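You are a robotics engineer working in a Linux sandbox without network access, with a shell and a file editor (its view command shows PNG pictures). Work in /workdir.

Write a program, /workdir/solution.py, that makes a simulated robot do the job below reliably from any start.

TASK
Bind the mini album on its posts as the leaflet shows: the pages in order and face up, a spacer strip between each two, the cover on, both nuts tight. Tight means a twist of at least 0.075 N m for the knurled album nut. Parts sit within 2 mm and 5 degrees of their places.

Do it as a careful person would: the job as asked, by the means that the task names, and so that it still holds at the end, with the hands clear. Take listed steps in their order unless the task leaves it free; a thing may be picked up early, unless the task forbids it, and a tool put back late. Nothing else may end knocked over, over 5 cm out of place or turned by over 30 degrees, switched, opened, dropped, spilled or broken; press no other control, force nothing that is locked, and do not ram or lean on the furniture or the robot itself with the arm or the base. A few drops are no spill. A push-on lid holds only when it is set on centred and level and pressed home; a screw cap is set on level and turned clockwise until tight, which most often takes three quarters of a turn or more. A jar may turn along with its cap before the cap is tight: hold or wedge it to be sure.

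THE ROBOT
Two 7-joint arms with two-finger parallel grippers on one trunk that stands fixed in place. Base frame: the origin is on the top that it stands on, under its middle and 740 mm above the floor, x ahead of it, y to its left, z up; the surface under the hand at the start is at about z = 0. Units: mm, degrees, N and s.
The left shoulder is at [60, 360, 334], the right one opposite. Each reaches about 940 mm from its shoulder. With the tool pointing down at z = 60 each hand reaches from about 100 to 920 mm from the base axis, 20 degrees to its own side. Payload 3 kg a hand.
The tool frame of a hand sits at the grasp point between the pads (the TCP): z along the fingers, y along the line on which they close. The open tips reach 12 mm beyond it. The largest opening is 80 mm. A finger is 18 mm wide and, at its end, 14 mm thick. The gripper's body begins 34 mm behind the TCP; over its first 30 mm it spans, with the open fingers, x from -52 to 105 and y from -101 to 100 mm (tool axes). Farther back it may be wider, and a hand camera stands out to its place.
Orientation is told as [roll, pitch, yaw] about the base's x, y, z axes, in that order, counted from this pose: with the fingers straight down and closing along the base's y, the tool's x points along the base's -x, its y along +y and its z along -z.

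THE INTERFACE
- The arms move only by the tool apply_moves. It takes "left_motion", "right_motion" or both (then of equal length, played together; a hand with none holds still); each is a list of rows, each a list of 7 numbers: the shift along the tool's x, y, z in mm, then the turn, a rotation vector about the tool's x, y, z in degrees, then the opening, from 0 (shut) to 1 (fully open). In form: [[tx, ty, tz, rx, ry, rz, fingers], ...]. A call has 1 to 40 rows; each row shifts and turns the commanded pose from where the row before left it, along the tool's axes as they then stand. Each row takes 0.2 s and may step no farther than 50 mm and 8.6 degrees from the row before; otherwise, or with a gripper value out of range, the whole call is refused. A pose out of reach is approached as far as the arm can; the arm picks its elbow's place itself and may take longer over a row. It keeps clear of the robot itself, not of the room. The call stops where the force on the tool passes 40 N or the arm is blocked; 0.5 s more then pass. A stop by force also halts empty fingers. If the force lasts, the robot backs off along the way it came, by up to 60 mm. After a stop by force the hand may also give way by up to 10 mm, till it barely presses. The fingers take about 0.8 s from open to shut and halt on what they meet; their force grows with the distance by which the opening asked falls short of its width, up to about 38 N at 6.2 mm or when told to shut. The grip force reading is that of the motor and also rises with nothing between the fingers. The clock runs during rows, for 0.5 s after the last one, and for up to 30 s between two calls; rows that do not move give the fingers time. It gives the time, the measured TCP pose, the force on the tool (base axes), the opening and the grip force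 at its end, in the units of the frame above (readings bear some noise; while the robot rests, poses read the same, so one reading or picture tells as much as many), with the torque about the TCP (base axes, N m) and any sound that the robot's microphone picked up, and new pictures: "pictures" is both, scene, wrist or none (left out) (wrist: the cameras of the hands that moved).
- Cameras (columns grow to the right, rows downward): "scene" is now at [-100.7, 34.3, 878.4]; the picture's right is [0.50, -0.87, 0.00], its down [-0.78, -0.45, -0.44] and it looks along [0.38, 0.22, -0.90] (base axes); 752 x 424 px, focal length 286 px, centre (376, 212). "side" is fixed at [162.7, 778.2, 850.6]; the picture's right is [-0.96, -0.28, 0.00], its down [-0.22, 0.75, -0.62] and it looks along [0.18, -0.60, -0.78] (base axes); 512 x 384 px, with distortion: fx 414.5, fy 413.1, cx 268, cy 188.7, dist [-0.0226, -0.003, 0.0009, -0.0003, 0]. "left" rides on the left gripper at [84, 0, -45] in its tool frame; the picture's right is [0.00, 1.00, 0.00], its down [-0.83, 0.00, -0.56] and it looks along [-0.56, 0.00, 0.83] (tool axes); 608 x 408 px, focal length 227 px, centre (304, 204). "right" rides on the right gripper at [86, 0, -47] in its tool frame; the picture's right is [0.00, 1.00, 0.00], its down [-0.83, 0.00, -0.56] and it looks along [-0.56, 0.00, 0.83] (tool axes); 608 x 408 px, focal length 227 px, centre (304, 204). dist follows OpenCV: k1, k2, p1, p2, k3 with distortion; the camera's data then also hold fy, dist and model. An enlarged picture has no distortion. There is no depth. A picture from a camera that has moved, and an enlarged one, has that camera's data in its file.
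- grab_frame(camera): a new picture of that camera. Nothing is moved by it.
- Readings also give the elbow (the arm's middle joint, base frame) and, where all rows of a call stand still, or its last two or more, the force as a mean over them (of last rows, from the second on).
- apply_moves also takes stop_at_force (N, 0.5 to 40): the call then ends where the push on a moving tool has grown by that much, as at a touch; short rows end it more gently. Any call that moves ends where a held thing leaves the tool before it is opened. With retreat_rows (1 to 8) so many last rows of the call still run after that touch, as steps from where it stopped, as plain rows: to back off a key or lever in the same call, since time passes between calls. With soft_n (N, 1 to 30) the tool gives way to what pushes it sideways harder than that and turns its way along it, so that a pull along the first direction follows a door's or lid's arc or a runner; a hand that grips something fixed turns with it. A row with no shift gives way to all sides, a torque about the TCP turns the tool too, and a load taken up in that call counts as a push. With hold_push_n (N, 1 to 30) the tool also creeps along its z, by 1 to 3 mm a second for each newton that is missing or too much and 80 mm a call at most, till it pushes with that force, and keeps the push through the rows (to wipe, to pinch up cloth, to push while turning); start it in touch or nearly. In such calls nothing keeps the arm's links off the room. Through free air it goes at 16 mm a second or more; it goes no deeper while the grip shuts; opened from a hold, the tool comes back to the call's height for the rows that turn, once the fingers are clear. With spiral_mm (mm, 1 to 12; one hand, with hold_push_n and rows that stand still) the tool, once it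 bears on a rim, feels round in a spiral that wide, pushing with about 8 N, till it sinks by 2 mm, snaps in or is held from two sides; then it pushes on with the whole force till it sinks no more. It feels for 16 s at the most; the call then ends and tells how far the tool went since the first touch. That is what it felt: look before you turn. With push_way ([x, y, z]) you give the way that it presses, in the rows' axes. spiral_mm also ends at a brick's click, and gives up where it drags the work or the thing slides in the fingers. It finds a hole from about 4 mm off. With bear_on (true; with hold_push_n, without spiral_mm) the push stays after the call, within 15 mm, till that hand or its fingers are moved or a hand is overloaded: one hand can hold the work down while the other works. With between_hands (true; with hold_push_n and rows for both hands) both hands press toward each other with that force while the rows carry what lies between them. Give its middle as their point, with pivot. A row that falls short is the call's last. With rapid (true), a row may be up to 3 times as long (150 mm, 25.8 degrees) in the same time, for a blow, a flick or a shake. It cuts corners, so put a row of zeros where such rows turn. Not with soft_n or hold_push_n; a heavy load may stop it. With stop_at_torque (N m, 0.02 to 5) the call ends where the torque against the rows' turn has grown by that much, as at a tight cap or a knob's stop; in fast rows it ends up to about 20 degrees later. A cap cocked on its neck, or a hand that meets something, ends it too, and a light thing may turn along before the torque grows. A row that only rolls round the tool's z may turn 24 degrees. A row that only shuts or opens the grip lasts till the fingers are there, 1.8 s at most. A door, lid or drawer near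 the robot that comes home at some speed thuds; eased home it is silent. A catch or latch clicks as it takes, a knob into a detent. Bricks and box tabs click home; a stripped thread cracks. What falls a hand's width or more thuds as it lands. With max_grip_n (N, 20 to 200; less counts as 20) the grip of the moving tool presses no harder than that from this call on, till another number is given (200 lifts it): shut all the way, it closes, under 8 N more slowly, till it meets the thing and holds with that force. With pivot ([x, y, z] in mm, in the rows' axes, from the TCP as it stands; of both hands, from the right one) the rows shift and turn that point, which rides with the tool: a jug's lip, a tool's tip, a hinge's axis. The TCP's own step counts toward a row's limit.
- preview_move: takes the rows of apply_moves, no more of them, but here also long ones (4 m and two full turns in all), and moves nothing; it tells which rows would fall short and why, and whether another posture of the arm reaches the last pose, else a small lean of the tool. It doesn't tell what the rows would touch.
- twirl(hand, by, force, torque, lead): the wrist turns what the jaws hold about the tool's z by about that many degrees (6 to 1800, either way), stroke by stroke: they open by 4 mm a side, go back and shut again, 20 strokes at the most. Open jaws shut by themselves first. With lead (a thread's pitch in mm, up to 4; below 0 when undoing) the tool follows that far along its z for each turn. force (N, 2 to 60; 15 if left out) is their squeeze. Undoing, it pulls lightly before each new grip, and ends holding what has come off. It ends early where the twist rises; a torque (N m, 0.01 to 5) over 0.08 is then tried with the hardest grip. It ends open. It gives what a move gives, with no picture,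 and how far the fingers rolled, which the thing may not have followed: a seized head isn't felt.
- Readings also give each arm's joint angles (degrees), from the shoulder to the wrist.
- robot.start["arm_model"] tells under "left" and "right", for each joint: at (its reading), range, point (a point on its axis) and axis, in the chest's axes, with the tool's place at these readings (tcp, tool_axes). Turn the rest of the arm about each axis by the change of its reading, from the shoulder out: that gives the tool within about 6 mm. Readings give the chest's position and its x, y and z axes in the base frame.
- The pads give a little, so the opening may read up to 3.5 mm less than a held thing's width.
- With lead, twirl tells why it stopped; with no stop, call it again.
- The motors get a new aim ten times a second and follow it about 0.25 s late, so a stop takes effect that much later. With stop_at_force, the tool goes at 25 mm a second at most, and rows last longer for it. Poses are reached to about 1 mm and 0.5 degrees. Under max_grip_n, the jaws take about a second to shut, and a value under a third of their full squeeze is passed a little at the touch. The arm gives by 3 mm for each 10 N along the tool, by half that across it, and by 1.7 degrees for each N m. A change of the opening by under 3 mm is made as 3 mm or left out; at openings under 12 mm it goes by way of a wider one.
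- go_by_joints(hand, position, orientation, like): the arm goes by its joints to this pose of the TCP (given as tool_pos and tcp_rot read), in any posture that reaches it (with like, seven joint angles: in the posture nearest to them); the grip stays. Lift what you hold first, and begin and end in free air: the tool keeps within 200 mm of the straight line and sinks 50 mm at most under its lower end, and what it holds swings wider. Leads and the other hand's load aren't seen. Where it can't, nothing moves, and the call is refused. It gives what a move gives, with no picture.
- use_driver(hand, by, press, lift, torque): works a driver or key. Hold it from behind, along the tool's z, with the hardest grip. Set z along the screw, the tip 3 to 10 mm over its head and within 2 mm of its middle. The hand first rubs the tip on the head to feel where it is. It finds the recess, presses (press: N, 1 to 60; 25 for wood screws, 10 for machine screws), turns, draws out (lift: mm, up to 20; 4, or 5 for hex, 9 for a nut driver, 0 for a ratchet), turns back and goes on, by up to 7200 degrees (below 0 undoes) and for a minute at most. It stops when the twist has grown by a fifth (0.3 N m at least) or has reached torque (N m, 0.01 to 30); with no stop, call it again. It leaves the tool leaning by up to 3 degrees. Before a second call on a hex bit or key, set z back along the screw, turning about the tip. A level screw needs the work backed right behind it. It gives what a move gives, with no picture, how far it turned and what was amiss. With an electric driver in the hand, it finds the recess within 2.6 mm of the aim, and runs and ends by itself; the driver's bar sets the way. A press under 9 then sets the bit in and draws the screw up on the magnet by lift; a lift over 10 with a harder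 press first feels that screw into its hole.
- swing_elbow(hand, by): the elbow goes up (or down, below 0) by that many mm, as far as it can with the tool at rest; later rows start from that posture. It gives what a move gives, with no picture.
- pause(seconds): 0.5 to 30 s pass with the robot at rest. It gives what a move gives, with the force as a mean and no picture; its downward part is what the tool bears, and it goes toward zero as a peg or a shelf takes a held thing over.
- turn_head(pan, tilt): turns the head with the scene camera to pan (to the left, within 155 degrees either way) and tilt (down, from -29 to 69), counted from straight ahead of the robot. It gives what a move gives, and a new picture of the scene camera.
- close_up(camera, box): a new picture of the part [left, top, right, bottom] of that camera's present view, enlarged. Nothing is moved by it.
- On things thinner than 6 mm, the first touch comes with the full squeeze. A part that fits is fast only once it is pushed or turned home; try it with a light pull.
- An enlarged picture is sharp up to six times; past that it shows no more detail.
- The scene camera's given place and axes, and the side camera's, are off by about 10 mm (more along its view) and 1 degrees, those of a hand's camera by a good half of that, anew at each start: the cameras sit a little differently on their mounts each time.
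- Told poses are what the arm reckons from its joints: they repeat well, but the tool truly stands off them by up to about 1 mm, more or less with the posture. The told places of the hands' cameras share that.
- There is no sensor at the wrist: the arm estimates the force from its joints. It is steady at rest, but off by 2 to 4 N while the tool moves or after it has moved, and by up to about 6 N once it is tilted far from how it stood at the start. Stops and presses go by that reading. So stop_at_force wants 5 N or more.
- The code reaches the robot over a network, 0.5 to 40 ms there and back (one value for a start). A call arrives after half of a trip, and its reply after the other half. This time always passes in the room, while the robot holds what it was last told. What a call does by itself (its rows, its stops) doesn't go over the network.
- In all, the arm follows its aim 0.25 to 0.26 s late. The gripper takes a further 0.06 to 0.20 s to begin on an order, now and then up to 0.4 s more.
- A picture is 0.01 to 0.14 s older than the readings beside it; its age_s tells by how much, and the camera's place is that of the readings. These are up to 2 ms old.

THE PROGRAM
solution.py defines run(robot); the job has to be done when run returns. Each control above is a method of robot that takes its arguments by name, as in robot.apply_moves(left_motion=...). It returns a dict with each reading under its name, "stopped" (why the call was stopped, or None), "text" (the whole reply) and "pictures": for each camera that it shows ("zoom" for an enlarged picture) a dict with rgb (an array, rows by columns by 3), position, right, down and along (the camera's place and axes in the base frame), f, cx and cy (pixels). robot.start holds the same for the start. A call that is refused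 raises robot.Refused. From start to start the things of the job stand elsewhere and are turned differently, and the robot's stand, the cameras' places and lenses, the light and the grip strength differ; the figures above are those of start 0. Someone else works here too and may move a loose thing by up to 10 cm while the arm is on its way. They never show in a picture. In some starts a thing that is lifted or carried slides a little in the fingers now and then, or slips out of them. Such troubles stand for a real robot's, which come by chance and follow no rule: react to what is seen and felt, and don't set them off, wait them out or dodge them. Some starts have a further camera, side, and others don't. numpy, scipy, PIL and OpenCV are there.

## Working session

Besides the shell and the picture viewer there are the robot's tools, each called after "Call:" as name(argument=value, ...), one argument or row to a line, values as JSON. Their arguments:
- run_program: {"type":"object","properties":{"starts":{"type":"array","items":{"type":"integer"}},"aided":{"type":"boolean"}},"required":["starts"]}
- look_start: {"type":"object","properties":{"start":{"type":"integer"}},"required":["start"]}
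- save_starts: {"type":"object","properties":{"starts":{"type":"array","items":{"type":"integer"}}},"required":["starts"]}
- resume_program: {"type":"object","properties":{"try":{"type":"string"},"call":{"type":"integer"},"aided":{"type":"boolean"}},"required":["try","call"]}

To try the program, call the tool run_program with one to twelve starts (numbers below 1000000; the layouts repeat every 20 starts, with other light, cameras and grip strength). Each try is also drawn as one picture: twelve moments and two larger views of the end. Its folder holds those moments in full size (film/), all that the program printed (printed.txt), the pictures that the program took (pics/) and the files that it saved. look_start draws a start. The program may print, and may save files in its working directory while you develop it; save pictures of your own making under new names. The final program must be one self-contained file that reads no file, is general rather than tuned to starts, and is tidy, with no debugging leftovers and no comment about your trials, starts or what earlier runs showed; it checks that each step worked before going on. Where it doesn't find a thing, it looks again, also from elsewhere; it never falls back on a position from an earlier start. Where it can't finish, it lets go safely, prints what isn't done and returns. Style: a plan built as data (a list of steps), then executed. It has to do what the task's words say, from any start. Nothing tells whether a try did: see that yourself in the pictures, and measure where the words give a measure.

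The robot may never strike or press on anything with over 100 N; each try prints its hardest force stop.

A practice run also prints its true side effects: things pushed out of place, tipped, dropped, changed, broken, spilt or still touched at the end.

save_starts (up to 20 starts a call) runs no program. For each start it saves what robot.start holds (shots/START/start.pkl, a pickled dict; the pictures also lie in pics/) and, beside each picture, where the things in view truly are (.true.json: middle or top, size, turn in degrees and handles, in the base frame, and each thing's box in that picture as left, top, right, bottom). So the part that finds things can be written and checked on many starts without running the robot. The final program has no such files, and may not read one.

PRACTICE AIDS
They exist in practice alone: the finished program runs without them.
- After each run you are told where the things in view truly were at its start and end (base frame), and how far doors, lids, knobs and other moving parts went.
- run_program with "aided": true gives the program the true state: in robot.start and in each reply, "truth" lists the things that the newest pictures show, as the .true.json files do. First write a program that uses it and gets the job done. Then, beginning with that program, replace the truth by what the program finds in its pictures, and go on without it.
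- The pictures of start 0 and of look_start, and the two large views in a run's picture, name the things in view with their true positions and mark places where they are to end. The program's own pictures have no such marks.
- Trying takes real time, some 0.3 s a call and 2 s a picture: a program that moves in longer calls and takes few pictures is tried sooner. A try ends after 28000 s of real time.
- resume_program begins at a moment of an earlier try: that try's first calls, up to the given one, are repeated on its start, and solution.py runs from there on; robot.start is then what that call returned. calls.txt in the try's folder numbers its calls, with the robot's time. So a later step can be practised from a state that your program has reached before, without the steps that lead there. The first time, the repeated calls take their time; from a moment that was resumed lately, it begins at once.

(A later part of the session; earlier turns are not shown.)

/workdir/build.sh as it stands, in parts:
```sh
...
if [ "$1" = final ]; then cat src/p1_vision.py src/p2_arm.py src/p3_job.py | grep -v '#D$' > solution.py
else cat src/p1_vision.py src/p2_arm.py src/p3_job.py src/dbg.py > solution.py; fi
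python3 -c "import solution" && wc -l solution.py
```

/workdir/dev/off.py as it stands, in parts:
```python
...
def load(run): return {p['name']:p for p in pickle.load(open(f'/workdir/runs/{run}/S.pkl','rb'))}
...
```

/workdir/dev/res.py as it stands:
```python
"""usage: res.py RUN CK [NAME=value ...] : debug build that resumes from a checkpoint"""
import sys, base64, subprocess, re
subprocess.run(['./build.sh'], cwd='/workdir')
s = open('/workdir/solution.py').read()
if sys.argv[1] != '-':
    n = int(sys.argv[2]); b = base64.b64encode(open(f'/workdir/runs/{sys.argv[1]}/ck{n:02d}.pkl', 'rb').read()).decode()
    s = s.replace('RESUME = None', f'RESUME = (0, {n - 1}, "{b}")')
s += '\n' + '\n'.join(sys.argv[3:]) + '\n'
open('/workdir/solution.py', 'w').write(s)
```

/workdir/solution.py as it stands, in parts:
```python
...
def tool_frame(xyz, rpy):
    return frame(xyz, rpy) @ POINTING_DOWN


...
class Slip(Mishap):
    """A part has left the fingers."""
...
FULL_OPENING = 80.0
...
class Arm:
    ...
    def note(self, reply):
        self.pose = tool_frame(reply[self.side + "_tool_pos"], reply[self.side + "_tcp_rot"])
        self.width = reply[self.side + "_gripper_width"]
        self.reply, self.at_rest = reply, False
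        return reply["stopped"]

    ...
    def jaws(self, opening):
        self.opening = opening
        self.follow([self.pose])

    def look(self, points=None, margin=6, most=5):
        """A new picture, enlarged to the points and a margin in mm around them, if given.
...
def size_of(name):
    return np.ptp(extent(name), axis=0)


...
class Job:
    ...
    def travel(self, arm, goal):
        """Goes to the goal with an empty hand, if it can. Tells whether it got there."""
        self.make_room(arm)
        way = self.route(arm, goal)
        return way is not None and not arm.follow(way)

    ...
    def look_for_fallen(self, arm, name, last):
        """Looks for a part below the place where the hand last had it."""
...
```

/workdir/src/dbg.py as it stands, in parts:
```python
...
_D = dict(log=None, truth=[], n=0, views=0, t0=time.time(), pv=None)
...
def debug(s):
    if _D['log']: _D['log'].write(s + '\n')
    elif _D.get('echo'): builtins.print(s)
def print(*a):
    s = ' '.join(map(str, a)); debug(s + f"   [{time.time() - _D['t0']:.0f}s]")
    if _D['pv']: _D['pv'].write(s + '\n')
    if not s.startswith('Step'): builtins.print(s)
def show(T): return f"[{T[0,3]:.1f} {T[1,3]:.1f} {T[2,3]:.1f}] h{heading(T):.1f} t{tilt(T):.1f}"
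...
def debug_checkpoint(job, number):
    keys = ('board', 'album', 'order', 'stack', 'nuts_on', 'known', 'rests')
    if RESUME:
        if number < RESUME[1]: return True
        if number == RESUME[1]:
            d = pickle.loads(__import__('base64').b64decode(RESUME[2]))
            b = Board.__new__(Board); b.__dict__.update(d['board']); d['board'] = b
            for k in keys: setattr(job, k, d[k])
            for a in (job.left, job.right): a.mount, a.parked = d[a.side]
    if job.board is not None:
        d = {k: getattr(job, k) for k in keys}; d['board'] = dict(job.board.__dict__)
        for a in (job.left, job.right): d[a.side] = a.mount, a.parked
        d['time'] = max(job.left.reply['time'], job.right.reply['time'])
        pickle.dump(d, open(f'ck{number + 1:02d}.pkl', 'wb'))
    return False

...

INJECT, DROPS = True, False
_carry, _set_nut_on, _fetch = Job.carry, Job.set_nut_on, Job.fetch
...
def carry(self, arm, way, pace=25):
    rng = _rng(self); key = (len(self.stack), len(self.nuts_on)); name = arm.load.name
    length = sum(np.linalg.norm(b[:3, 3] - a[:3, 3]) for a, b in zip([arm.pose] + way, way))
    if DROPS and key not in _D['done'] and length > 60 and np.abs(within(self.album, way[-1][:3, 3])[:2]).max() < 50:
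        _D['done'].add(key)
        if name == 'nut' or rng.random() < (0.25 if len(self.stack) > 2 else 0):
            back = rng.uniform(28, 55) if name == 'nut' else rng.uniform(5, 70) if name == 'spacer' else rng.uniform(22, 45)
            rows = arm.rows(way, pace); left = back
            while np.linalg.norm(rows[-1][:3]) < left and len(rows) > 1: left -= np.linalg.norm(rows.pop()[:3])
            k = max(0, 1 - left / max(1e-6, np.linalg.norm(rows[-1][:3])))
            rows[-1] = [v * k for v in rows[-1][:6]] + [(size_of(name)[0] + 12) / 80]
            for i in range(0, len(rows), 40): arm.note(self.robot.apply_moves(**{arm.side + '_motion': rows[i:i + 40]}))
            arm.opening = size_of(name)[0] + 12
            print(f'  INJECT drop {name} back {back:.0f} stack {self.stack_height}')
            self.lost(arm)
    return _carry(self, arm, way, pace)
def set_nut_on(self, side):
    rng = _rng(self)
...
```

```bash
cd /workdir; grep -v "    view\|by joints\|drawn\|  gap" runs/050_start40001/log.txt | cut -c1-170 | head -40
```

```text
Step 15: put on page 5   [576s]
  t 694 694
  choice ('right', True, (0, 0, 90)) [35.4, 49.8, 39.3, 81.6, -6.9, 67.3, 69.5]
  look purple [287.6 307.0 14.6] h0.8 t12.1
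  choice ('right', False, (0, -28, -90)) [55.2, 9.5, -1.9, 114.3, 0.3, 56.5, 8.4]
  look purple [286.8 306.8 14.6] h0.7 t12.1
  close purple [286.9 306.9 14.3] h0.7 t11.7 s 0.92
    stopped right [288.1 279.0 18.4] h-89.4 t0.4 w 68.0: stopped in row 5 (right hand): the force on the tool changed by as much as was asked; the commanded pose now l
  grip overlap 2.6 width 52.0 hand [287.9 279.0 18.7] h-89.4 t0.4
  held purple s 0.49 change [ 1.04  2.39 -5.49 -6.11 -2.68 -2.15] at [341.4 -17.1 35.8] h-2.2 t6.9
    stopped right [339.6 -47.2 25.5] h-89.9 t0.1 w 52.0: stopped in row 7 (right hand): the force on the tool changed by as much as was asked; the commanded pose now l
  choice ('right', True, (0, 0, 90)) [-8.5, 16.7, 50.0, 150.5, -35.3, 22.2, -196.7]
  look purple [338.7 -18.9 16.7] h0.3 t0.1
  choice ('right', True, (0, 0, 90)) [28.5, 12.9, 19.9, 147.9, -12.2, 20.5, -30.9]
  close purple [338.5 -18.9 16.6] h0.3 t0.2 s 0.97
  grip overlap 4.2 width 53.0 hand [337.9 -18.7 24.4] h90.2 t0.4
  held purple s 0.93 change [-0.04 -0.39  0.03  0.05 -0.27  0.11] at [278.0 169.5 65.8] h0.4 t0.4
  held purple s 0.95 change [ 0.28 -0.05  0.33  0.1  -0.05 -0.03] at [279.0 170.1 52.0] h0.4 t0.1
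  engaged [[0.1, -39.8, 38.2], [-0.2, 40.2, 38.3]] F [-0.5, 0.0, -0.8]
    stopped right [280.3 170.4 51.2] h90.1 t0.2 w 53.0: stopped in row 4 (right hand): the force on the tool changed by as much as was asked; the commanded pose now l
  lowered gap 1.8 F [-2.0, 0.0, -0.1]
  top purple s 0.98 off [-0.3  -0.33  0.24] tilt 0.7
```

```bash
cd /workdir; python3 - <<'E'
p='src/dbg.py'; s=open(p).read()
s=s.replace("""            for a in (job.left, job.right): a.mount, a.parked = d[a.side]
""","""            for a in (job.left, job.right): a.mount, a.parked = d[a.side]
            job.travel(job.right, tool_frame((380, 120, 300), (0, 25, 0))); job.overview = job.right.look()
""")
s=s.replace("""    return _carry(self, arm, way, pace)
""","""    if RANDOM_DROPS and length > 60 and _D.get(key, 0) < 2 and rng.random() < (0.65, 0.25)[_D.get(key, 0)]:
        _D[key] = _D.get(key, 0) + 1
        rows = arm.rows(way, pace); lens = np.cumsum([np.linalg.norm(r[:3]) for r in rows])
        climb = next((l for l, z in zip(lens, np.cumsum([-r[2] for r in rows])) if arm.pose[2, 3] + z > self.floor + 55), 0)
        at = rng.uniform(min(climb, lens[-1] / 2), lens[-1] - 12); n = int(np.searchsorted(lens, at)); rows = rows[:n + 1]
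        k = 1 - (lens[n] - at) / max(1e-6, np.linalg.norm(rows[-1][:3]))
        rows[-1] = [v * k for v in rows[-1][:6]] + [(size_of(name)[0] + 12) / 80]
        for i in range(0, len(rows), 40): arm.note(self.robot.apply_moves(**{arm.side + '_motion': rows[i:i + 40]}))
        arm.opening = size_of(name)[0] + 12
        debug(f'  INJECT drop {name} at {at:.0f} of {lens[-1]:.0f}'); _D['drops'] = _D.get('drops', 0) + 1
        arm.load = None; last = arm.pose @ load.pose; arm.jaws(FULL_OPENING); self.look_for_fallen(arm, name, last)
        raise Slip(f'INJ {name}')
    return _carry(self, arm, way, pace)
""")
s=s.replace("name = arm.load.name\n    length","name = arm.load.name; load = arm.load\n    length")
s=s.replace("INJECT, DROPS = True, False","INJECT, DROPS, RANDOM_DROPS = False, False, False")
s=s.replace("    if not s.startswith('Step'): builtins.print(s)","    if not s.startswith('Step') and 'again: INJ' not in s: builtins.print(s)")
open(p,'w').write(s)
E
python3 dev/res.py - 0 QUICK=True RANDOM_DROPS=True; tail -3 solution.py
```

```text
1874 solution.py

QUICK=True
RANDOM_DROPS=True
```

Call:
run_program(
  starts=[41000,41003,41005,41006,41007,41011,41012,41014,41015,41017,41018,41019],
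)

```text
start 41000: the program ran to its end; ended at 1755 s after 1873 calls; force stops 4, the hardest at 57 N; side effects: none; picture: runs/051_start41000/film.png
truly, at the start (base frame, mm): blue album page middle [340.0, -20.0, 18.0], turned -90.0 degrees; spacer strip middle [335.0, 465.0, 16.0], turned 0.0 degrees; pink album page middle [255.0, 360.0, 18.0], turned -90.0 degrees; spacer strip middle [335.0, -125.0, 16.0], turned 0.0 degrees; green album page middle [425.0, 360.0, 18.0], turned -90.0 degrees; spacer strip middle [335.0, 515.0, 16.0], turned 0.0 degrees; yellow album page middle [255.0, -20.0, 18.0], turned -90.0 degrees; spacer strip middle [335.0, -175.0, 16.0], turned 0.0 degrees; purple album page middle [340.0, 360.0, 16.0], turned -90.0 degrees; rose-print album cover middle [425.0, -20.0, 16.0], turned -90.0 degrees; knurled album nut middle [380.0, 210.0, 12.0], turned -90.0 degrees; knurled album nut middle [380.0, 130.0, 12.0], turned -90.0 degrees; mini album leaflet middle [613.0, 295.0, 133.0], turned -89.0 degrees; keepsake lid middle [590.0, -450.0, 19.0], turned -90.0 degrees; grey craft board middle [350.0, 170.0, 7.0], turned -90.0 degrees; keepsake box middle [345.0, -450.0, 24.0], turned -90.0 degrees
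truly, at the end (base frame, mm): blue album page middle [370.0, 253.0, 15.0], turned -90.0 degrees; spacer strip middle [388.0, 253.0, 30.0], turned 90.0 degrees; pink album page middle [370.0, 253.0, 22.0], turned -90.0 degrees; spacer strip middle [388.0, 254.0, 16.0], turned 90.0 degrees; green album page middle [370.0, 254.0, 29.0], turned -90.0 degrees; spacer strip middle [388.0, 253.0, 37.0], turned 90.0 degrees; yellow album page middle [370.0, 254.0, 36.0], turned -90.0 degrees; spacer strip middle [388.0, 254.0, 23.0], turned 90.0 degrees; purple album page middle [370.0, 253.0, 41.0], turned -90.0 degrees; rose-print album cover middle [370.0, 254.0, 44.0], turned -90.0 degrees; knurled album nut middle [388.0, 214.0, 58.0], turned -75.0 degrees; knurled album nut middle [400.0, 166.0, 12.0], turned -5.0 degrees; keepsake box middle [345.0, -450.0, 24.0], turned -90.0 degrees; napkin middle [549.0, 785.0, 25.0], its own corners [[579.0, 877.0, 2.0], [527.0, 819.0, 10.0], [568.0, 668.0, 0.0], [619.0, 694.0, 48.0]], 18% lying open; keepsake lid middle [590.0, -450.0, 19.0], turned -90.0 degrees
The leaflet's order: blue, pink, green, yellow, purple
  Trying again: the place to lay it down is taken
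  Trying again: the spacer has shifted too far in the fingers
  Trying again: the fingers did not get hold of the yellow
  Trying again: the fingers did not get hold of the spacer
  Trying again: no grip fits the nut where it lies
  Trying again: no grip fits the nut where it lies
  Trying again: the nut did not take the thread
  Trying again: the nut does not slip over its post
  Trying again: the nut has moved
  Trying again: the nut has moved
  Trying again: the nut has moved
  Trying again: the nut has moved
  Trying again: the nut has moved
  Trying again: the nut has moved
  Trying again: the nut is not where it was
  Trying again: the nut has moved
  Trying again: the nut has moved
Stopped: it went wrong too often
Not done: screw the first nut tight; screw the second nut tight; make sure the first nut is still tight; clear the hands

start 41003: the program ran to its end; ended at 1125 s after 1072 calls; force stops 0; side effects: none; picture: runs/051_start41003/film.png
truly, at the start (base frame, mm): blue album page middle [340.0, -20.0, 18.0], turned -90.0 degrees; spacer strip middle [335.0, 465.0, 16.0], turned 0.0 degrees; pink album page middle [255.0, 360.0, 18.0], turned -90.0 degrees; spacer strip middle [335.0, -125.0, 16.0], turned 0.0 degrees; green album page middle [425.0, 360.0, 18.0], turned -90.0 degrees; spacer strip middle [335.0, 515.0, 16.0], turned 0.0 degrees; yellow album page middle [255.0, -20.0, 18.0], turned -90.0 degrees; spacer strip middle [335.0, -175.0, 16.0], turned 0.0 degrees; purple album page middle [340.0, 360.0, 16.0], turned -90.0 degrees; rose-print album cover middle [425.0, -20.0, 16.0], turned -90.0 degrees; knurled album nut middle [369.0, 220.0, 12.0], turned -79.0 degrees; knurled album nut middle [380.0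, 130.0, 12.0], turned -90.0 degrees; mini album leaflet middle [609.0, 228.0, 133.0], turned -90.0 degrees; grey craft board middle [350.0, 170.0, 7.0], turned -90.0 degrees; album back with posts middle [280.0, 170.0, 30.0], turned -90.0 degrees; keepsake lid middle [590.0, -450.0, 19.0], turned -90.0 degrees
truly, at the end (base frame, mm): blue album page middle [280.0, 171.0, 15.0], turned -89.0 degrees; spacer strip middle [298.0, 172.0, 23.0], turned 90.0 degrees; pink album page middle [280.0, 171.0, 22.0], turned -90.0 degrees; spacer strip middle [298.0, 172.0, 16.0], turned 91.0 degrees; green album page middle [280.0, 171.0, 29.0], turned -90.0 degrees; spacer strip middle [298.0, 171.0, 30.0], turned 90.0 degrees; yellow album page middle [177.0, 157.0, 4.0], turned -90.0 degrees; spacer strip middle [331.0, -150.0, 8.0], turned 5.0 degrees; purple album page middle [339.0, 361.0, 16.0], turned -90.0 degrees; rose-print album cover middle [424.0, -19.0, 16.0], turned -90.0 degrees; knurled album nut middle [368.0, 221.0, 12.0], turned -79.0 degrees; knurled album nut middle [379.0, 131.0, 12.0], turned -90.0 degrees; keepsake box middle [345.0, -450.0, 24.0], turned -90.0 degrees; napkin middle [549.0, 785.0, 25.0], its own corners [[579.0, 877.0, 2.0], [527.0, 819.0, 10.0], [568.0, 668.0, 0.0], [619.0, 694.0, 48.0]], 18% lying open; keepsake lid middle [590.0, -450.0, 19.0], turned -90.0 degrees
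The leaflet's order: blue, pink, green, yellow, purple
  Trying again: the fingers did not get hold of the spacer
  Trying again: the fingers did not get hold of the spacer
  Trying again: the fingers did not get hold of the spacer
  Trying again: the fingers did not get hold of the spacer
  Trying again: the fingers did not get hold of the spacer
  Trying again: the spacer slipped out of the fingers
  Trying again: the fingers did not get hold of the yellow
  Trying again: the yellow is not where it was
  Trying again: no grip fits the yellow where it lies
  Trying again: no grip fits the yellow where it lies
  Trying again: no grip fits the yellow where it lies
  Trying again: the fingers did not get hold of the yellow
  Trying again: the fingers did not get hold of the yellow
  Trying again: the fingers did not get hold of the yellow
  Trying again: the fingers did not get hold of the yellow
  Trying again: the fingers did not get hold of the yellow
  Trying again: the fingers did not get hold of the yellow
  Trying again: the way to it was blocked
  Trying again: the fingers did not get hold of the yellow
Stopped: it went wrong too often
Not done: put on page 4; put on spacer 4; put on page 5; put on the cover; screw the first nut tight; screw the second nut tight; make sure the first nut is still tight; clear the hands

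start 41005: the program ran to its end; ended at 860 s after 889 calls; force stops 5, the hardest at 45 N; side effects: none; picture: runs/051_start41005/film.png
truly, at the start (base frame, mm): blue album page middle [340.0, -20.0, 18.0], turned -90.0 degrees; spacer strip middle [335.0, 465.0, 16.0], turned 0.0 degrees; pink album page middle [255.0, 360.0, 18.0], turned -90.0 degrees; spacer strip middle [335.0, -125.0, 16.0], turned 0.0 degrees; green album page middle [425.0, 360.0, 18.0], turned -90.0 degrees; spacer strip middle [335.0, 515.0, 16.0], turned 0.0 degrees; yellow album page middle [255.0, -20.0, 18.0], turned -90.0 degrees; spacer strip middle [335.0, -175.0, 16.0], turned 0.0 degrees; purple album page middle [340.0, 360.0, 16.0], turned -90.0 degrees; rose-print album cover middle [425.0, -20.0, 16.0], turned -90.0 degrees; knurled album nut middle [380.0, 210.0, 12.0], turned -90.0 degrees; knurled album nut middle [377.0, 111.0, 12.0], turned 14.0 degrees; mini album leaflet middle [618.0, 133.0, 133.0], turned -91.0 degrees; grey craft board middle [350.0, 170.0, 7.0], turned -90.0 degrees; keepsake lid middle [590.0, -450.0, 19.0], turned -90.0 degrees; album back with posts middle [280.0, 170.0, 30.0], turned -90.0 degrees
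truly, at the end (base frame, mm): blue album page middle [279.0, 171.0, 15.0], turned -90.0 degrees; spacer strip middle [298.0, 170.0, 23.0], turned 90.0 degrees; pink album page middle [279.0, 170.0, 22.0], turned -90.0 degrees; spacer strip middle [298.0, 170.0, 16.0], turned 90.0 degrees; green album page middle [397.0, 347.0, 16.0], turned -90.0 degrees; spacer strip middle [348.0, 488.0, 8.0], turned 4.0 degrees; yellow album page middle [255.0, -20.0, 18.0], turned -90.0 degrees; spacer strip middle [335.0, -175.0, 16.0], turned 0.0 degrees; purple album page middle [329.0, 356.0, 16.0], turned -88.0 degrees; rose-print album cover middle [425.0, -20.0, 16.0], turned -90.0 degrees; knurled album nut middle [380.0, 210.0, 12.0], turned -90.0 degrees; knurled album nut middle [377.0, 111.0, 12.0], turned 14.0 degrees; keepsake box middle [345.0, -450.0, 24.0], turned -90.0 degrees; napkin middle [549.0, 785.0, 25.0], its own corners [[580.0, 877.0, 2.0], [527.0, 819.0, 10.0], [568.0, 668.0, 0.0], [619.0, 694.0, 48.0]], 18% lying open; keepsake lid middle [590.0, -450.0, 19.0], turned -90.0 degrees
The leaflet's order: blue, pink, green, yellow, purple
  Trying again: the fingers did not get hold of the green
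  Trying again: the fingers did not get hold of the green
  Trying again: the fingers did not get hold of the green
  Trying again: the fingers did not get hold of the green
  Trying again: the fingers did not get hold of the green
  Trying again: the fingers did not get hold of the green
  Trying again: the fingers did not get hold of the green
  Trying again: the fingers did not get hold of the green
  Trying again: the fingers did not get hold of the green
  Trying again: the fingers did not get hold of the green
  Trying again: the fingers did not get hold of the green
  Trying again: the fingers did not get hold of the green
  Trying again: the fingers did not get hold of the green
Stopped: it went wrong too often
Not done: put on page 3; put on spacer 3; put on page 4; put on spacer 4; put on page 5; put on the cover; screw the first nut tight; screw the second nut tight; make sure the first nut is still tight; clear the hands

start 41006: the program ran to its end; ended at 1880 s after 2358 calls; force stops 0; side effects: none; picture: runs/051_start41006/film.png
truly, at the start (base frame, mm): blue album page middle [290.0, 80.0, 18.0], turned -90.0 degrees; spacer strip middle [285.0, 565.0, 16.0], turned 0.0 degrees; pink album page middle [205.0, 460.0, 18.0], turned -90.0 degrees; spacer strip middle [285.0, -25.0, 16.0], turned 0.0 degrees; green album page middle [375.0, 460.0, 18.0], turned -90.0 degrees; spacer strip middle [285.0, 615.0, 16.0], turned 0.0 degrees; yellow album page middle [205.0, 80.0, 18.0], turned -90.0 degrees; spacer strip middle [285.0, -75.0, 16.0], turned 0.0 degrees; purple album page middle [290.0, 460.0, 16.0], turned -90.0 degrees; rose-print album cover middle [375.0, 80.0, 16.0], turned -90.0 degrees; knurled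 album nut middle [330.0, 310.0, 12.0], turned -90.0 degrees; knurled album nut middle [330.0, 230.0, 12.0], turned -90.0 degrees; mini album leaflet middle [564.0, 252.0, 133.0], turned -92.0 degrees; grey craft board middle [300.0, 270.0, 7.0], turned -90.0 degrees; album back with posts middle [230.0, 270.0, 30.0], turned -90.0 degrees
truly, at the end (base frame, mm): blue album page middle [230.0, 271.0, 15.0], turned -90.0 degrees; spacer strip middle [249.0, 271.0, 16.0], turned 90.0 degrees; pink album page middle [230.0, 271.0, 22.0], turned -90.0 degrees; spacer strip middle [249.0, 271.0, 30.0], turned 90.0 degrees; green album page middle [230.0, 271.0, 29.0], turned -90.0 degrees; spacer strip middle [243.0, 461.0, 18.0], turned -68.0 degrees; yellow album page middle [230.0, 271.0, 36.0], turned -90.0 degrees; spacer strip middle [248.0, 271.0, 23.0], turned 90.0 degrees; purple album page middle [289.0, 461.0, 16.0], turned -90.0 degrees; rose-print album cover middle [375.0, 80.0, 16.0], turned -90.0 degrees; knurled album nut middle [330.0, 310.0, 12.0], turned -91.0 degrees; knurled album nut middle [330.0, 230.0, 12.0], turned -90.0 degrees; keepsake box middle [295.0, -350.0, 24.0], turned -90.0 degrees; napkin middle [499.0, 885.0, 25.0], its own corners [[529.0, 977.0, 2.0], [477.0, 919.0, 10.0], [518.0, 768.0, 0.0], [569.0, 794.0, 48.0]], 18% lying open
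The leaflet's order: blue, pink, green, yellow, purple
  Trying again: the spacer slipped out of the fingers
  Trying again: the place to lay it down is taken
  Trying again: the place to lay it down is taken
  Trying again: the place to lay it down is taken
  Trying again: the place to lay it down is taken
  Trying again: the place to lay it down is taken
  Trying again: the place to lay it down is taken
  Trying again: the place to lay it down is taken
  Trying again: the green slipped out of the fingers
  Trying again: the fingers did not get hold of the spacer
  Trying again: the fingers did not get hold of the spacer
  Trying again: the fingers did not get hold of the spacer
  Trying again: the fingers did not get hold of the spacer
  Trying again: the fingers did not get hold of the spacer
  Trying again: the way to it was blocked
  Trying again: the fingers did not get hold of the spacer
  Trying again: the way to it was blocked
  Trying again: the fingers did not get hold of the spacer
  Trying again: the fingers did not get hold of the spacer
  Trying again: the fingers did not get hold of the spacer
  Trying again: no grip fits the spacer where it lies
  Trying again: the fingers did not get hold of the spacer
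  Trying again: the fingers did not get hold of the spacer
Stopped: it went wrong too often
Not done: put on spacer 4; put on page 5; put on the cover; screw the first nut tight; screw the second nut tight; make sure the first nut is still tight; clear the hands

start 41007: the program ran to its end; ended at 1330 s after 1165 calls; force stops 0; side effects: none; picture: runs/051_start41007/film.png
truly, at the start (base frame, mm): blue album page middle [340.0, -20.0, 18.0], turned -90.0 degrees; spacer strip middle [335.0, 465.0, 16.0], turned 0.0 degrees; pink album page middle [255.0, 360.0, 18.0], turned -90.0 degrees; spacer strip middle [335.0, -125.0, 16.0], turned 0.0 degrees; green album page middle [425.0, 360.0, 18.0], turned -90.0 degrees; spacer strip middle [335.0, 515.0, 16.0], turned 0.0 degrees; yellow album page middle [255.0, -20.0, 18.0], turned -90.0 degrees; spacer strip middle [335.0, -175.0, 16.0], turned 0.0 degrees; purple album page middle [340.0, 360.0, 16.0], turned -90.0 degrees; rose-print album cover middle [425.0, -20.0, 16.0], turned -90.0 degrees; knurled album nut middle [380.0, 210.0, 12.0], turned -90.0 degrees; knurled album nut middle [379.0, 140.0, 12.0], turned -105.0 degrees; mini album leaflet middle [613.0, 170.0, 133.0], turned -90.0 degrees; grey craft board middle [350.0, 170.0, 7.0], turned -90.0 degrees; keepsake lid middle [590.0, -450.0, 19.0], turned -90.0 degrees; album back with posts middle [280.0, 170.0, 30.0], turned -90.0 degrees
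truly, at the end (base frame, mm): blue album page middle [279.0, 171.0, 15.0], turned -90.0 degrees; spacer strip middle [298.0, 171.0, 30.0], turned 90.0 degrees; pink album page middle [280.0, 171.0, 22.0], turned -90.0 degrees; spacer strip middle [335.0, -125.0, 16.0], turned 0.0 degrees; green album page middle [280.0, 171.0, 29.0], turned -90.0 degrees; spacer strip middle [298.0, 171.0, 23.0], turned 90.0 degrees; yellow album page middle [178.0, 156.0, 4.0], turned -90.0 degrees; spacer strip middle [298.0, 171.0, 16.0], turned 90.0 degrees; purple album page middle [340.0, 360.0, 16.0], turned -90.0 degrees; rose-print album cover middle [425.0, -20.0, 16.0], turned -90.0 degrees; knurled album nut middle [381.0, 210.0, 12.0], turned -88.0 degrees; knurled album nut middle [436.0, 191.0, 12.0], turned -106.0 degrees; keepsake box middle [345.0, -450.0, 24.0], turned -90.0 degrees; napkin middle [549.0, 785.0, 25.0], its own corners [[579.0, 877.0, 2.0], [527.0, 819.0, 10.0], [568.0, 668.0, 0.0], [619.0, 694.0, 48.0]], 18% lying open; keepsake lid middle [590.0, -450.0, 19.0], turned -90.0 degrees
The leaflet's order: blue, pink, green, yellow, purple
  Trying again: the spacer slipped out of the fingers
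  Trying again: the spacer can't be made out in the fingers
  Trying again: no grip fits the yellow where it lies
  Trying again: no grip fits the yellow where it lies
  Trying again: no grip fits the yellow where it lies
  Trying again: no grip fits the yellow where it lies
  Trying again: no grip fits the yellow where it lies
  Trying again: the fingers did not get hold of the yellow
  Trying again: the fingers did not get hold of the yellow
  Trying again: the fingers did not get hold of the yellow
  Trying again: the fingers did not get hold of the yellow
  Trying again: the fingers did not get hold of the yellow
  Trying again: the fingers did not get hold of the yellow
  Trying again: the fingers did not get hold of the yellow
  Trying again: the fingers did not get hold of the yellow
Stopped: it went wrong too often
Not done: put on page 4; put on spacer 4; put on page 5; put on the cover; screw the first nut tight; screw the second nut tight; make sure the first nut is still tight; clear the hands

start 41011: the program ran to its end; ended at 976 s after 969 calls; force stops 0; side effects: none; picture: runs/051_start41011/film.png
truly, at the start (base frame, mm): blue album page middle [340.0, -20.0, 18.0], turned -90.0 degrees; spacer strip middle [335.0, 465.0, 16.0], turned 0.0 degrees; pink album page middle [255.0, 360.0, 18.0], turned -90.0 degrees; spacer strip middle [335.0, -125.0, 16.0], turned 0.0 degrees; green album page middle [425.0, 360.0, 18.0], turned -90.0 degrees; spacer strip middle [335.0, 515.0, 16.0], turned 0.0 degrees; yellow album page middle [255.0, -20.0, 18.0], turned -90.0 degrees; spacer strip middle [335.0, -175.0, 16.0], turned 0.0 degrees; purple album page middle [340.0, 360.0, 16.0], turned -90.0 degrees; rose-print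 album cover middle [425.0, -20.0, 16.0], turned -90.0 degrees; knurled album nut middle [364.0, 217.0, 12.0], turned -90.0 degrees; knurled album nut middle [380.0, 130.0, 12.0], turned -90.0 degrees; mini album leaflet middle [616.0, 136.0, 133.0], turned -91.0 degrees; keepsake lid middle [590.0, -450.0, 19.0], turned -90.0 degrees; grey craft board middle [350.0, 170.0, 7.0], turned -90.0 degrees; album back with posts middle [280.0, 170.0, 30.0], turned -90.0 degrees
truly, at the end (base frame, mm): blue album page middle [280.0, 170.0, 15.0], turned -90.0 degrees; spacer strip middle [299.0, 170.0, 16.0], turned 90.0 degrees; pink album page middle [281.0, 170.0, 22.0], turned -90.0 degrees; spacer strip middle [299.0, 170.0, 37.0], turned 90.0 degrees; green album page middle [281.0, 170.0, 29.0], turned -90.0 degrees; spacer strip middle [299.0, 170.0, 23.0], turned 90.0 degrees; yellow album page middle [281.0, 170.0, 36.0], turned -90.0 degrees; spacer strip middle [299.0, 170.0, 30.0], turned 90.0 degrees; purple album page middle [281.0, 170.0, 41.0], turned -90.0 degrees; rose-print album cover middle [281.0, 170.0, 44.0], turned -91.0 degrees; knurled album nut middle [299.0, 210.0, 57.0], turned -86.0 degrees; knurled album nut middle [299.0, 130.0, 57.0], turned -90.0 degrees; keepsake box middle [345.0, -450.0, 24.0], turned -90.0 degrees; napkin middle [549.0, 785.0, 25.0], its own corners [[580.0, 877.0, 2.0], [527.0, 819.0, 10.0], [568.0, 668.0, 0.0], [619.0, 694.0, 48.0]], 18% lying open; keepsake lid middle [590.0, -450.0, 19.0], turned -90.0 degrees
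The leaflet's order: blue, pink, green, yellow, purple
The album is bound.

start 41012: the program ran to its end; ended at 1070 s after 1024 calls; force stops 3, the hardest at 47 N; side effects: none; picture: runs/051_start41012/film.png
truly, at the start (base frame, mm): blue album page middle [340.0, -20.0, 18.0], turned -90.0 degrees; spacer strip middle [335.0, 465.0, 16.0], turned 0.0 degrees; pink album page middle [255.0, 360.0, 18.0], turned -90.0 degrees; spacer strip middle [335.0, -125.0, 16.0], turned 0.0 degrees; green album page middle [425.0, 360.0, 18.0], turned -90.0 degrees; spacer strip middle [335.0, 515.0, 16.0], turned 0.0 degrees; yellow album page middle [255.0, -20.0, 18.0], turned -90.0 degrees; spacer strip middle [335.0, -175.0, 16.0], turned 0.0 degrees; purple album page middle [340.0, 360.0, 16.0], turned -90.0 degrees; rose-print album cover middle [425.0, -20.0, 16.0], turned -90.0 degrees; knurled album nut middle [380.0, 210.0, 12.0], turned -90.0 degrees; knurled album nut middle [396.0, 141.0, 12.0], turned 65.0 degrees; mini album leaflet middle [608.0, 173.0, 133.0], turned -90.0 degrees; keepsake lid middle [590.0, -450.0, 19.0], turned -90.0 degrees; keepsake box middle [345.0, -450.0, 24.0], turned -90.0 degrees; grey craft board middle [350.0, 170.0, 7.0], turned -90.0 degrees
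truly, at the end (base frame, mm): blue album page middle [280.0, 170.0, 15.0], turned -90.0 degrees; spacer strip middle [324.0, 461.0, 16.0], turned 3.0 degrees; pink album page middle [281.0, 170.0, 22.0], turned -90.0 degrees; spacer strip middle [335.0, -125.0, 16.0], turned 0.0 degrees; green album page middle [427.0, 367.0, 18.0], turned -90.0 degrees; spacer strip middle [373.0, 443.0, 8.0], turned 10.0 degrees; yellow album page middle [255.0, -20.0, 18.0], turned -90.0 degrees; spacer strip middle [299.0, 170.0, 16.0], turned 90.0 degrees; purple album page middle [340.0, 360.0, 16.0], turned -90.0 degrees; rose-print album cover middle [426.0, -20.0, 16.0], turned -89.0 degrees; knurled album nut middle [380.0, 210.0, 12.0], turned -90.0 degrees; knurled album nut middle [396.0, 141.0, 12.0], turned 65.0 degrees; keepsake box middle [345.0, -450.0, 24.0], turned -90.0 degrees; napkin middle [549.0, 785.0, 25.0], its own corners [[579.0, 877.0, 2.0], [527.0, 819.0, 10.0], [568.0, 668.0, 0.0], [619.0, 694.0, 48.0]], 18% lying open; keepsake lid middle [590.0, -450.0, 19.0], turned -90.0 degrees
The leaflet's order: blue, pink, green, yellow, purple
  Trying again: the spacer can't be made out in the fingers
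  Trying again: the fingers did not get hold of the spacer
  Trying again: the fingers did not get hold of the spacer
  Trying again: the fingers did not get hold of the spacer
  Trying again: the fingers did not get hold of the spacer
  Trying again: the fingers did not get hold of the spacer
  Trying again: the fingers did not get hold of the spacer
  Trying again: the fingers did not get hold of the spacer
  Trying again: the fingers did not get hold of the spacer
  Trying again: the fingers did not get hold of the spacer
  Trying again: the fingers did not get hold of the spacer
  Trying again: the fingers did not get hold of the spacer
  Trying again: the fingers did not get hold of the spacer
  Trying again: the fingers did not get hold of the spacer
Stopped: it went wrong too often
Not done: put on spacer 2; put on page 3; put on spacer 3; put on page 4; put on spacer 4; put on page 5; put on the cover; screw the first nut tight; screw the second nut tight; make sure the first nut is still tight; clear the hands

start 41014: the program ran to its end; ended at 754 s after 1767 calls; force stops 2, the hardest at 47 N; side effects: none; picture: runs/051_start41014/film.png
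truly, at the start (base frame, mm): blue album page middle [340.0, -20.0, 18.0], turned -90.0 degrees; spacer strip middle [335.0, 465.0, 16.0], turned 0.0 degrees; pink album page middle [255.0, 360.0, 18.0], turned -90.0 degrees; spacer strip middle [335.0, -125.0, 16.0], turned 0.0 degrees; green album page middle [425.0, 360.0, 18.0], turned -90.0 degrees; spacer strip middle [335.0, 515.0, 16.0], turned 0.0 degrees; yellow album page middle [255.0, -20.0, 18.0], turned -90.0 degrees; spacer strip middle [335.0, -175.0, 16.0], turned 0.0 degrees; purple album page middle [340.0, 360.0, 16.0], turned -90.0 degrees; rose-print album cover middle [425.0, -20.0, 16.0], turned -90.0 degrees; knurled album nut middle [380.0, 210.0, 12.0], turned -90.0 degrees; knurled album nut middle [394.0, 129.0, 12.0], turned 46.0 degrees; mini album leaflet middle [614.0, 173.0, 133.0], turned -92.0 degrees; grey craft board middle [350.0, 170.0, 7.0], turned -90.0 degrees; album back with posts middle [280.0, 170.0, 30.0], turned -90.0 degrees; keepsake lid middle [590.0, -450.0, 19.0], turned -90.0 degrees
truly, at the end (base frame, mm): blue album page middle [280.0, 170.0, 15.0], turned -90.0 degrees; spacer strip middle [335.0, 465.0, 16.0], turned 0.0 degrees; pink album page middle [371.0, -15.0, 16.0], turned -90.0 degrees; spacer strip middle [335.0, -125.0, 16.0], turned 0.0 degrees; green album page middle [425.0, 360.0, 18.0], turned -90.0 degrees; spacer strip middle [299.0, 171.0, 16.0], turned 90.0 degrees; yellow album page middle [255.0, -20.0, 18.0], turned -90.0 degrees; spacer strip middle [335.0, -175.0, 16.0], turned 0.0 degrees; purple album page middle [340.0, 360.0, 16.0], turned -90.0 degrees; rose-print album cover middle [425.0, -18.0, 16.0], turned -90.0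 degrees; knurled album nut middle [380.0, 210.0, 12.0], turned -90.0 degrees; knurled album nut middle [394.0, 129.0, 12.0], turned 46.0 degrees; keepsake box middle [345.0, -450.0, 24.0], turned -90.0 degrees; napkin middle [549.0, 785.0, 25.0], its own corners [[580.0, 877.0, 2.0], [527.0, 819.0, 10.0], [568.0, 668.0, 0.0], [619.0, 694.0, 48.0]], 18% lying open; keepsake lid middle [590.0, -450.0, 19.0], turned -90.0 degrees
The leaflet's order: blue, pink, green, yellow, purple
  Trying again: the fingers did not get hold of the pink
  Trying again: the fingers did not get hold of the pink
  Trying again: the fingers did not get hold of the pink
  Trying again: the fingers did not get hold of the pink
  Trying again: the fingers did not get hold of the pink
  Trying again: the fingers did not get hold of the pink
  Trying again: the fingers did not get hold of the pink
  Trying again: the fingers did not get hold of the pink
  Trying again: the fingers did not get hold of the pink
  Trying again: the pink has moved
  Trying again: the pink has moved
  Trying again: the fingers did not get hold of the pink
  Trying again: the pink has moved
Stopped: it went wrong too often
Not done: put on page 2; put on spacer 2; put on page 3; put on spacer 3; put on page 4; put on spacer 4; put on page 5; put on the cover; screw the first nut tight; screw the second nut tight; make sure the first nut is still tight; clear the hands

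start 41015: the program ran to its end; ended at 1274 s after 1177 calls; force stops 0; side effects: none; picture: runs/051_start41015/film.png
truly, at the start (base frame, mm): blue album page middle [340.0, -20.0, 18.0], turned -90.0 degrees; spacer strip middle [335.0, 465.0, 16.0], turned 0.0 degrees; pink album page middle [255.0, 360.0, 18.0], turned -90.0 degrees; spacer strip middle [335.0, -125.0, 16.0], turned 0.0 degrees; green album page middle [425.0, 360.0, 18.0], turned -90.0 degrees; spacer strip middle [335.0, 515.0, 16.0], turned 0.0 degrees; yellow album page middle [255.0, -20.0, 18.0], turned -90.0 degrees; spacer strip middle [335.0, -175.0, 16.0], turned 0.0 degrees; purple album page middle [340.0, 360.0, 16.0], turned -90.0 degrees; rose-print album cover middle [425.0, -20.0, 16.0], turned -90.0 degrees; knurled album nut middle [380.0, 210.0, 12.0], turned -90.0 degrees; knurled album nut middle [366.0, 124.0, 12.0], turned 178.0 degrees; mini album leaflet middle [614.0, 196.0, 133.0], turned -88.0 degrees; grey craft board middle [350.0, 170.0, 7.0], turned -90.0 degrees; album back with posts middle [280.0, 170.0, 30.0], turned -90.0 degrees; keepsake lid middle [590.0, -450.0, 19.0], turned -90.0 degrees
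truly, at the end (base frame, mm): blue album page middle [281.0, 171.0, 15.0], turned -90.0 degrees; spacer strip middle [299.0, 171.0, 37.0], turned 89.0 degrees; pink album page middle [280.0, 171.0, 22.0], turned -90.0 degrees; spacer strip middle [299.0, 171.0, 16.0], turned 90.0 degrees; green album page middle [281.0, 171.0, 29.0], turned -91.0 degrees; spacer strip middle [299.0, 171.0, 23.0], turned 90.0 degrees; yellow album page middle [280.0, 171.0, 36.0], turned -90.0 degrees; spacer strip middle [299.0, 171.0, 30.0], turned 90.0 degrees; purple album page middle [281.0, 171.0, 41.0], turned -91.0 degrees; rose-print album cover middle [280.0, 171.0, 45.0], turned -90.0 degrees; knurled album nut middle [299.0, 210.0, 57.0], turned -97.0 degrees; knurled album nut middle [299.0, 130.0, 57.0], turned 86.0 degrees; keepsake box middle [345.0, -450.0, 24.0], turned -90.0 degrees; napkin middle [549.0, 785.0, 25.0], its own corners [[580.0, 877.0, 2.0], [527.0, 819.0, 10.0], [568.0, 668.0, 0.0], [619.0, 694.0, 48.0]], 18% lying open; keepsake lid middle [590.0, -450.0, 19.0], turned -90.0 degrees
The leaflet's order: blue, pink, green, yellow, purple
  Trying again: no grip fits the nut where it lies
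The album is bound.

start 41017: the program ran to its end; ended at 1661 s after 2031 calls; force stops 0; side effects: none; picture: runs/051_start41017/film.png
truly, at the start (base frame, mm): blue album page middle [290.0, 30.0, 18.0], turned -90.0 degrees; spacer strip middle [285.0, 515.0, 16.0], turned 0.0 degrees; pink album page middle [205.0, 410.0, 18.0], turned -90.0 degrees; spacer strip middle [285.0, -75.0, 16.0], turned 0.0 degrees; green album page middle [375.0, 410.0, 18.0], turned -90.0 degrees; spacer strip middle [285.0, 565.0, 16.0], turned 0.0 degrees; yellow album page middle [205.0, 30.0, 18.0], turned -90.0 degrees; spacer strip middle [285.0, -125.0, 16.0], turned 0.0 degrees; purple album page middle [290.0, 410.0, 16.0], turned -90.0 degrees; rose-print album cover middle [375.0, 30.0, 16.0], turned -90.0 degrees; knurled album nut middle [330.0, 260.0, 12.0], turned -90.0 degrees; knurled album nut middle [312.0, 198.0, 12.0], turned -24.0 degrees; mini album leaflet middle [570.0, 230.0, 133.0], turned -89.0 degrees; keepsake lid middle [540.0, -400.0, 19.0], turned -90.0 degrees; grey craft board middle [300.0, 220.0, 7.0], turned -90.0 degrees; keepsake box middle [295.0, -400.0, 24.0], turned -90.0 degrees
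truly, at the end (base frame, mm): blue album page middle [228.0, 221.0, 15.0], turned -90.0 degrees; spacer strip middle [246.0, 221.0, 16.0], turned 90.0 degrees; pink album page middle [291.0, 32.0, 18.0], turned -91.0 degrees; spacer strip middle [281.0, -75.0, 16.0], turned 0.0 degrees; green album page middle [374.0, 410.0, 18.0], turned -90.0 degrees; spacer strip middle [285.0, 565.0, 16.0], turned 0.0 degrees; yellow album page middle [202.0, 30.0, 18.0], turned -90.0 degrees; spacer strip middle [281.0, -125.0, 16.0], turned 0.0 degrees; purple album page middle [289.0, 410.0, 16.0], turned -90.0 degrees; rose-print album cover middle [372.0, 30.0, 16.0], turned -90.0 degrees; knurled album nut middle [328.0, 260.0, 12.0], turned -90.0 degrees; knurled album nut middle [310.0, 198.0, 12.0], turned -25.0 degrees; keepsake box middle [295.0, -400.0, 24.0], turned -90.0 degrees; napkin middle [499.0, 835.0, 25.0], its own corners [[529.0, 927.0, 2.0], [477.0, 869.0, 10.0], [518.0, 718.0, 0.0], [569.0, 744.0, 48.0]], 18% lying open; keepsake lid middle [540.0, -400.0, 19.0], turned -90.0 degrees
The leaflet's order: blue, pink, green, yellow, purple
  Trying again: the spacer's holes did not find the posts
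  Trying again: the spacer's holes did not find the posts
  Trying again: the spacer's holes did not find the posts
  Trying again: the spacer's holes did not find the posts
  Trying again: the spacer's holes did not find the posts
  Trying again: the spacer's holes did not find the posts
  Trying again: the spacer's holes did not find the posts
  Trying again: the spacer's holes did not find the posts
  Trying again: the spacer's holes did not find the posts
  Trying again: the spacer's holes did not find the posts
  Trying again: the spacer's holes did not find the posts
  Trying again: no grip fits the pink where it lies
  Trying again: the pink's holes did not find the posts
  Trying again: the pink's holes did not find the posts
  Trying again: the fingers did not get hold of the pink
  Trying again: the pink's holes did not find the posts
  Trying again: the pink's holes did not find the posts
  Trying again: the pink's holes did not find the posts
  Trying again: the pink's holes did not find the posts
  Trying again: the pink's holes did not find the posts
  Trying again: the pink's holes did not find the posts
  Trying again: the pink's holes did not find the posts
  Trying again: the pink's holes did not find the posts
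  Trying again: the pink's holes did not find the posts
Stopped: it went wrong too often
Not done: put on page 2; put on spacer 2; put on page 3; put on spacer 3; put on page 4; put on spacer 4; put on page 5; put on the cover; screw the first nut tight; screw the second nut tight; make sure the first nut is still tight; clear the hands

start 41018: the program ran to its end; ended at 1015 s after 947 calls; force stops 0; side effects: none; picture: runs/051_start41018/film.png
truly, at the start (base frame, mm): blue album page middle [290.0, 30.0, 18.0], turned -90.0 degrees; spacer strip middle [285.0, 515.0, 16.0], turned 0.0 degrees; pink album page middle [205.0, 410.0, 18.0], turned -90.0 degrees; spacer strip middle [285.0, -75.0, 16.0], turned 0.0 degrees; green album page middle [375.0, 410.0, 18.0], turned -90.0 degrees; spacer strip middle [285.0, 565.0, 16.0], turned 0.0 degrees; yellow album page middle [205.0, 30.0, 18.0], turned -90.0 degrees; spacer strip middle [285.0, -125.0, 16.0], turned 0.0 degrees; purple album page middle [290.0, 410.0, 16.0], turned -90.0 degrees; rose-print album cover middle [375.0, 30.0, 16.0], turned -90.0 degrees; knurled album nut middle [330.0, 260.0, 12.0], turned -90.0 degrees; knurled album nut middle [330.0, 180.0, 12.0], turned -90.0 degrees; mini album leaflet middle [570.0, 223.0, 133.0], turned -89.0 degrees; keepsake lid middle [540.0, -400.0, 19.0], turned -90.0 degrees; grey craft board middle [300.0, 220.0, 7.0], turned -90.0 degrees; album back with posts middle [230.0, 220.0, 30.0], turned -90.0 degrees
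truly, at the end (base frame, mm): blue album page middle [230.0, 220.0, 15.0], turned -89.0 degrees; spacer strip middle [249.0, 221.0, 23.0], turned 91.0 degrees; pink album page middle [231.0, 221.0, 22.0], turned -90.0 degrees; spacer strip middle [285.0, -75.0, 16.0], turned 0.0 degrees; green album page middle [230.0, 221.0, 29.0], turned -90.0 degrees; spacer strip middle [249.0, 221.0, 30.0], turned 90.0 degrees; yellow album page middle [212.0, 209.0, 36.0], turned -90.0 degrees; spacer strip middle [249.0, 221.0, 16.0], turned 90.0 degrees; purple album page middle [290.0, 410.0, 16.0], turned -90.0 degrees; rose-print album cover middle [375.0, 30.0, 16.0], turned -90.0 degrees; knurled album nut middle [330.0, 260.0, 12.0], turned -90.0 degrees; knurled album nut middle [330.0, 180.0, 12.0], turned -90.0 degrees; keepsake box middle [295.0, -400.0, 24.0], turned -90.0 degrees; napkin middle [499.0, 835.0, 25.0], its own corners [[529.0, 927.0, 2.0], [477.0, 869.0, 10.0], [518.0, 718.0, 0.0], [569.0, 744.0, 48.0]], 18% lying open; keepsake lid middle [540.0, -400.0, 19.0], turned -90.0 degrees
The leaflet's order: blue, pink, green, yellow, purple
  Trying again: the fingers did not get hold of the yellow
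  Trying again: the fingers did not get hold of the yellow
  Trying again: the fingers did not get hold of the yellow
  Trying again: the fingers did not get hold of the yellow
  Trying again: the fingers did not get hold of the yellow
  Trying again: no grip fits the yellow where it lies
  Trying again: the fingers did not get hold of the yellow
  Trying again: the fingers did not get hold of the yellow
  Trying again: the fingers did not get hold of the yellow
  Trying again: the fingers did not get hold of the yellow
  Trying again: no grip fits the yellow where it lies
  Trying again: no grip fits the yellow where it lies
Stopped: it went wrong too often
Not done: put on page 4; put on spacer 4; put on page 5; put on the cover; screw the first nut tight; screw the second nut tight; make sure the first nut is still tight; clear the hands

start 41019: the program ran to its end; ended at 670 s after 642 calls; force stops 1, the hardest at 40 N; side effects: none; picture: runs/051_start41019/film.png
truly, at the start (base frame, mm): blue album page middle [290.0, -120.0, 18.0], turned -90.0 degrees; spacer strip middle [285.0, 365.0, 16.0], turned 0.0 degrees; pink album page middle [205.0, 260.0, 18.0], turned -90.0 degrees; spacer strip middle [285.0, -225.0, 16.0], turned 0.0 degrees; green album page middle [375.0, 260.0, 18.0], turned -90.0 degrees; spacer strip middle [285.0, 415.0, 16.0], turned 0.0 degrees; yellow album page middle [205.0, -120.0, 18.0], turned -90.0 degrees; spacer strip middle [285.0, -275.0, 16.0], turned 0.0 degrees; purple album page middle [290.0, 260.0, 16.0], turned -90.0 degrees; rose-print album cover middle [375.0, -120.0, 16.0], turned -90.0 degrees; knurled album nut middle [330.0, 110.0, 12.0], turned -90.0 degrees; knurled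 album nut middle [330.0, 30.0, 12.0], turned -90.0 degrees; mini album leaflet middle [563.0, 53.0, 133.0], turned -90.0 degrees; keepsake box middle [295.0, -550.0, 24.0], turned -90.0 degrees; keepsake lid middle [540.0, -550.0, 19.0], turned -90.0 degrees; grey craft board middle [300.0, 70.0, 7.0], turned -90.0 degrees
truly, at the end (base frame, mm): blue album page middle [230.0, 70.0, 15.0], turned -90.0 degrees; spacer strip middle [285.0, 365.0, 16.0], turned 0.0 degrees; pink album page middle [138.0, 96.0, 7.0], turned -90.0 degrees; spacer strip middle [285.0, -225.0, 16.0], turned 0.0 degrees; green album page middle [375.0, 260.0, 18.0], turned -90.0 degrees; spacer strip middle [249.0, 70.0, 16.0], turned 90.0 degrees; yellow album page middle [205.0, -120.0, 18.0], turned -90.0 degrees; spacer strip middle [285.0, -275.0, 16.0], turned 0.0 degrees; purple album page middle [290.0, 260.0, 16.0], turned -90.0 degrees; rose-print album cover middle [375.0, -120.0, 16.0], turned -90.0 degrees; knurled album nut middle [330.0, 110.0, 12.0], turned -90.0 degrees; knurled album nut middle [330.0, 30.0, 12.0], turned -90.0 degrees; keepsake box middle [295.0, -550.0, 24.0], turned -90.0 degrees; napkin middle [499.0, 685.0, 25.0], its own corners [[530.0, 777.0, 2.0], [477.0, 719.0, 10.0], [518.0, 568.0, 0.0], [569.0, 594.0, 48.0]], 18% lying open; keepsake lid middle [540.0, -550.0, 19.0], turned -90.0 degrees
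The leaflet's order: blue, pink, green, yellow, purple
  Trying again: the fingers did not get hold of the pink
  Trying again: the fingers did not get hold of the pink
  Trying again: no grip fits the pink where it lies
  Trying again: no grip fits the pink where it lies
  Trying again: the fingers did not get hold of the pink
  Trying again: no grip fits the pink where it lies
  Trying again: the fingers did not get hold of the pink
  Trying again: the fingers did not get hold of the pink
  Trying again: the fingers did not get hold of the pink
  Trying again: the fingers did not get hold of the pink
  Trying again: the fingers did not get hold of the pink
  Trying again: the fingers did not get hold of the pink
Stopped: it went wrong too often
Not done: put on page 2; put on spacer 2; put on page 3; put on spacer 3; put on page 4; put on spacer 4; put on page 5; put on the cover; screw the first nut tight; screw the second nut tight; make sure the first nut is still tight; clear the hands
```

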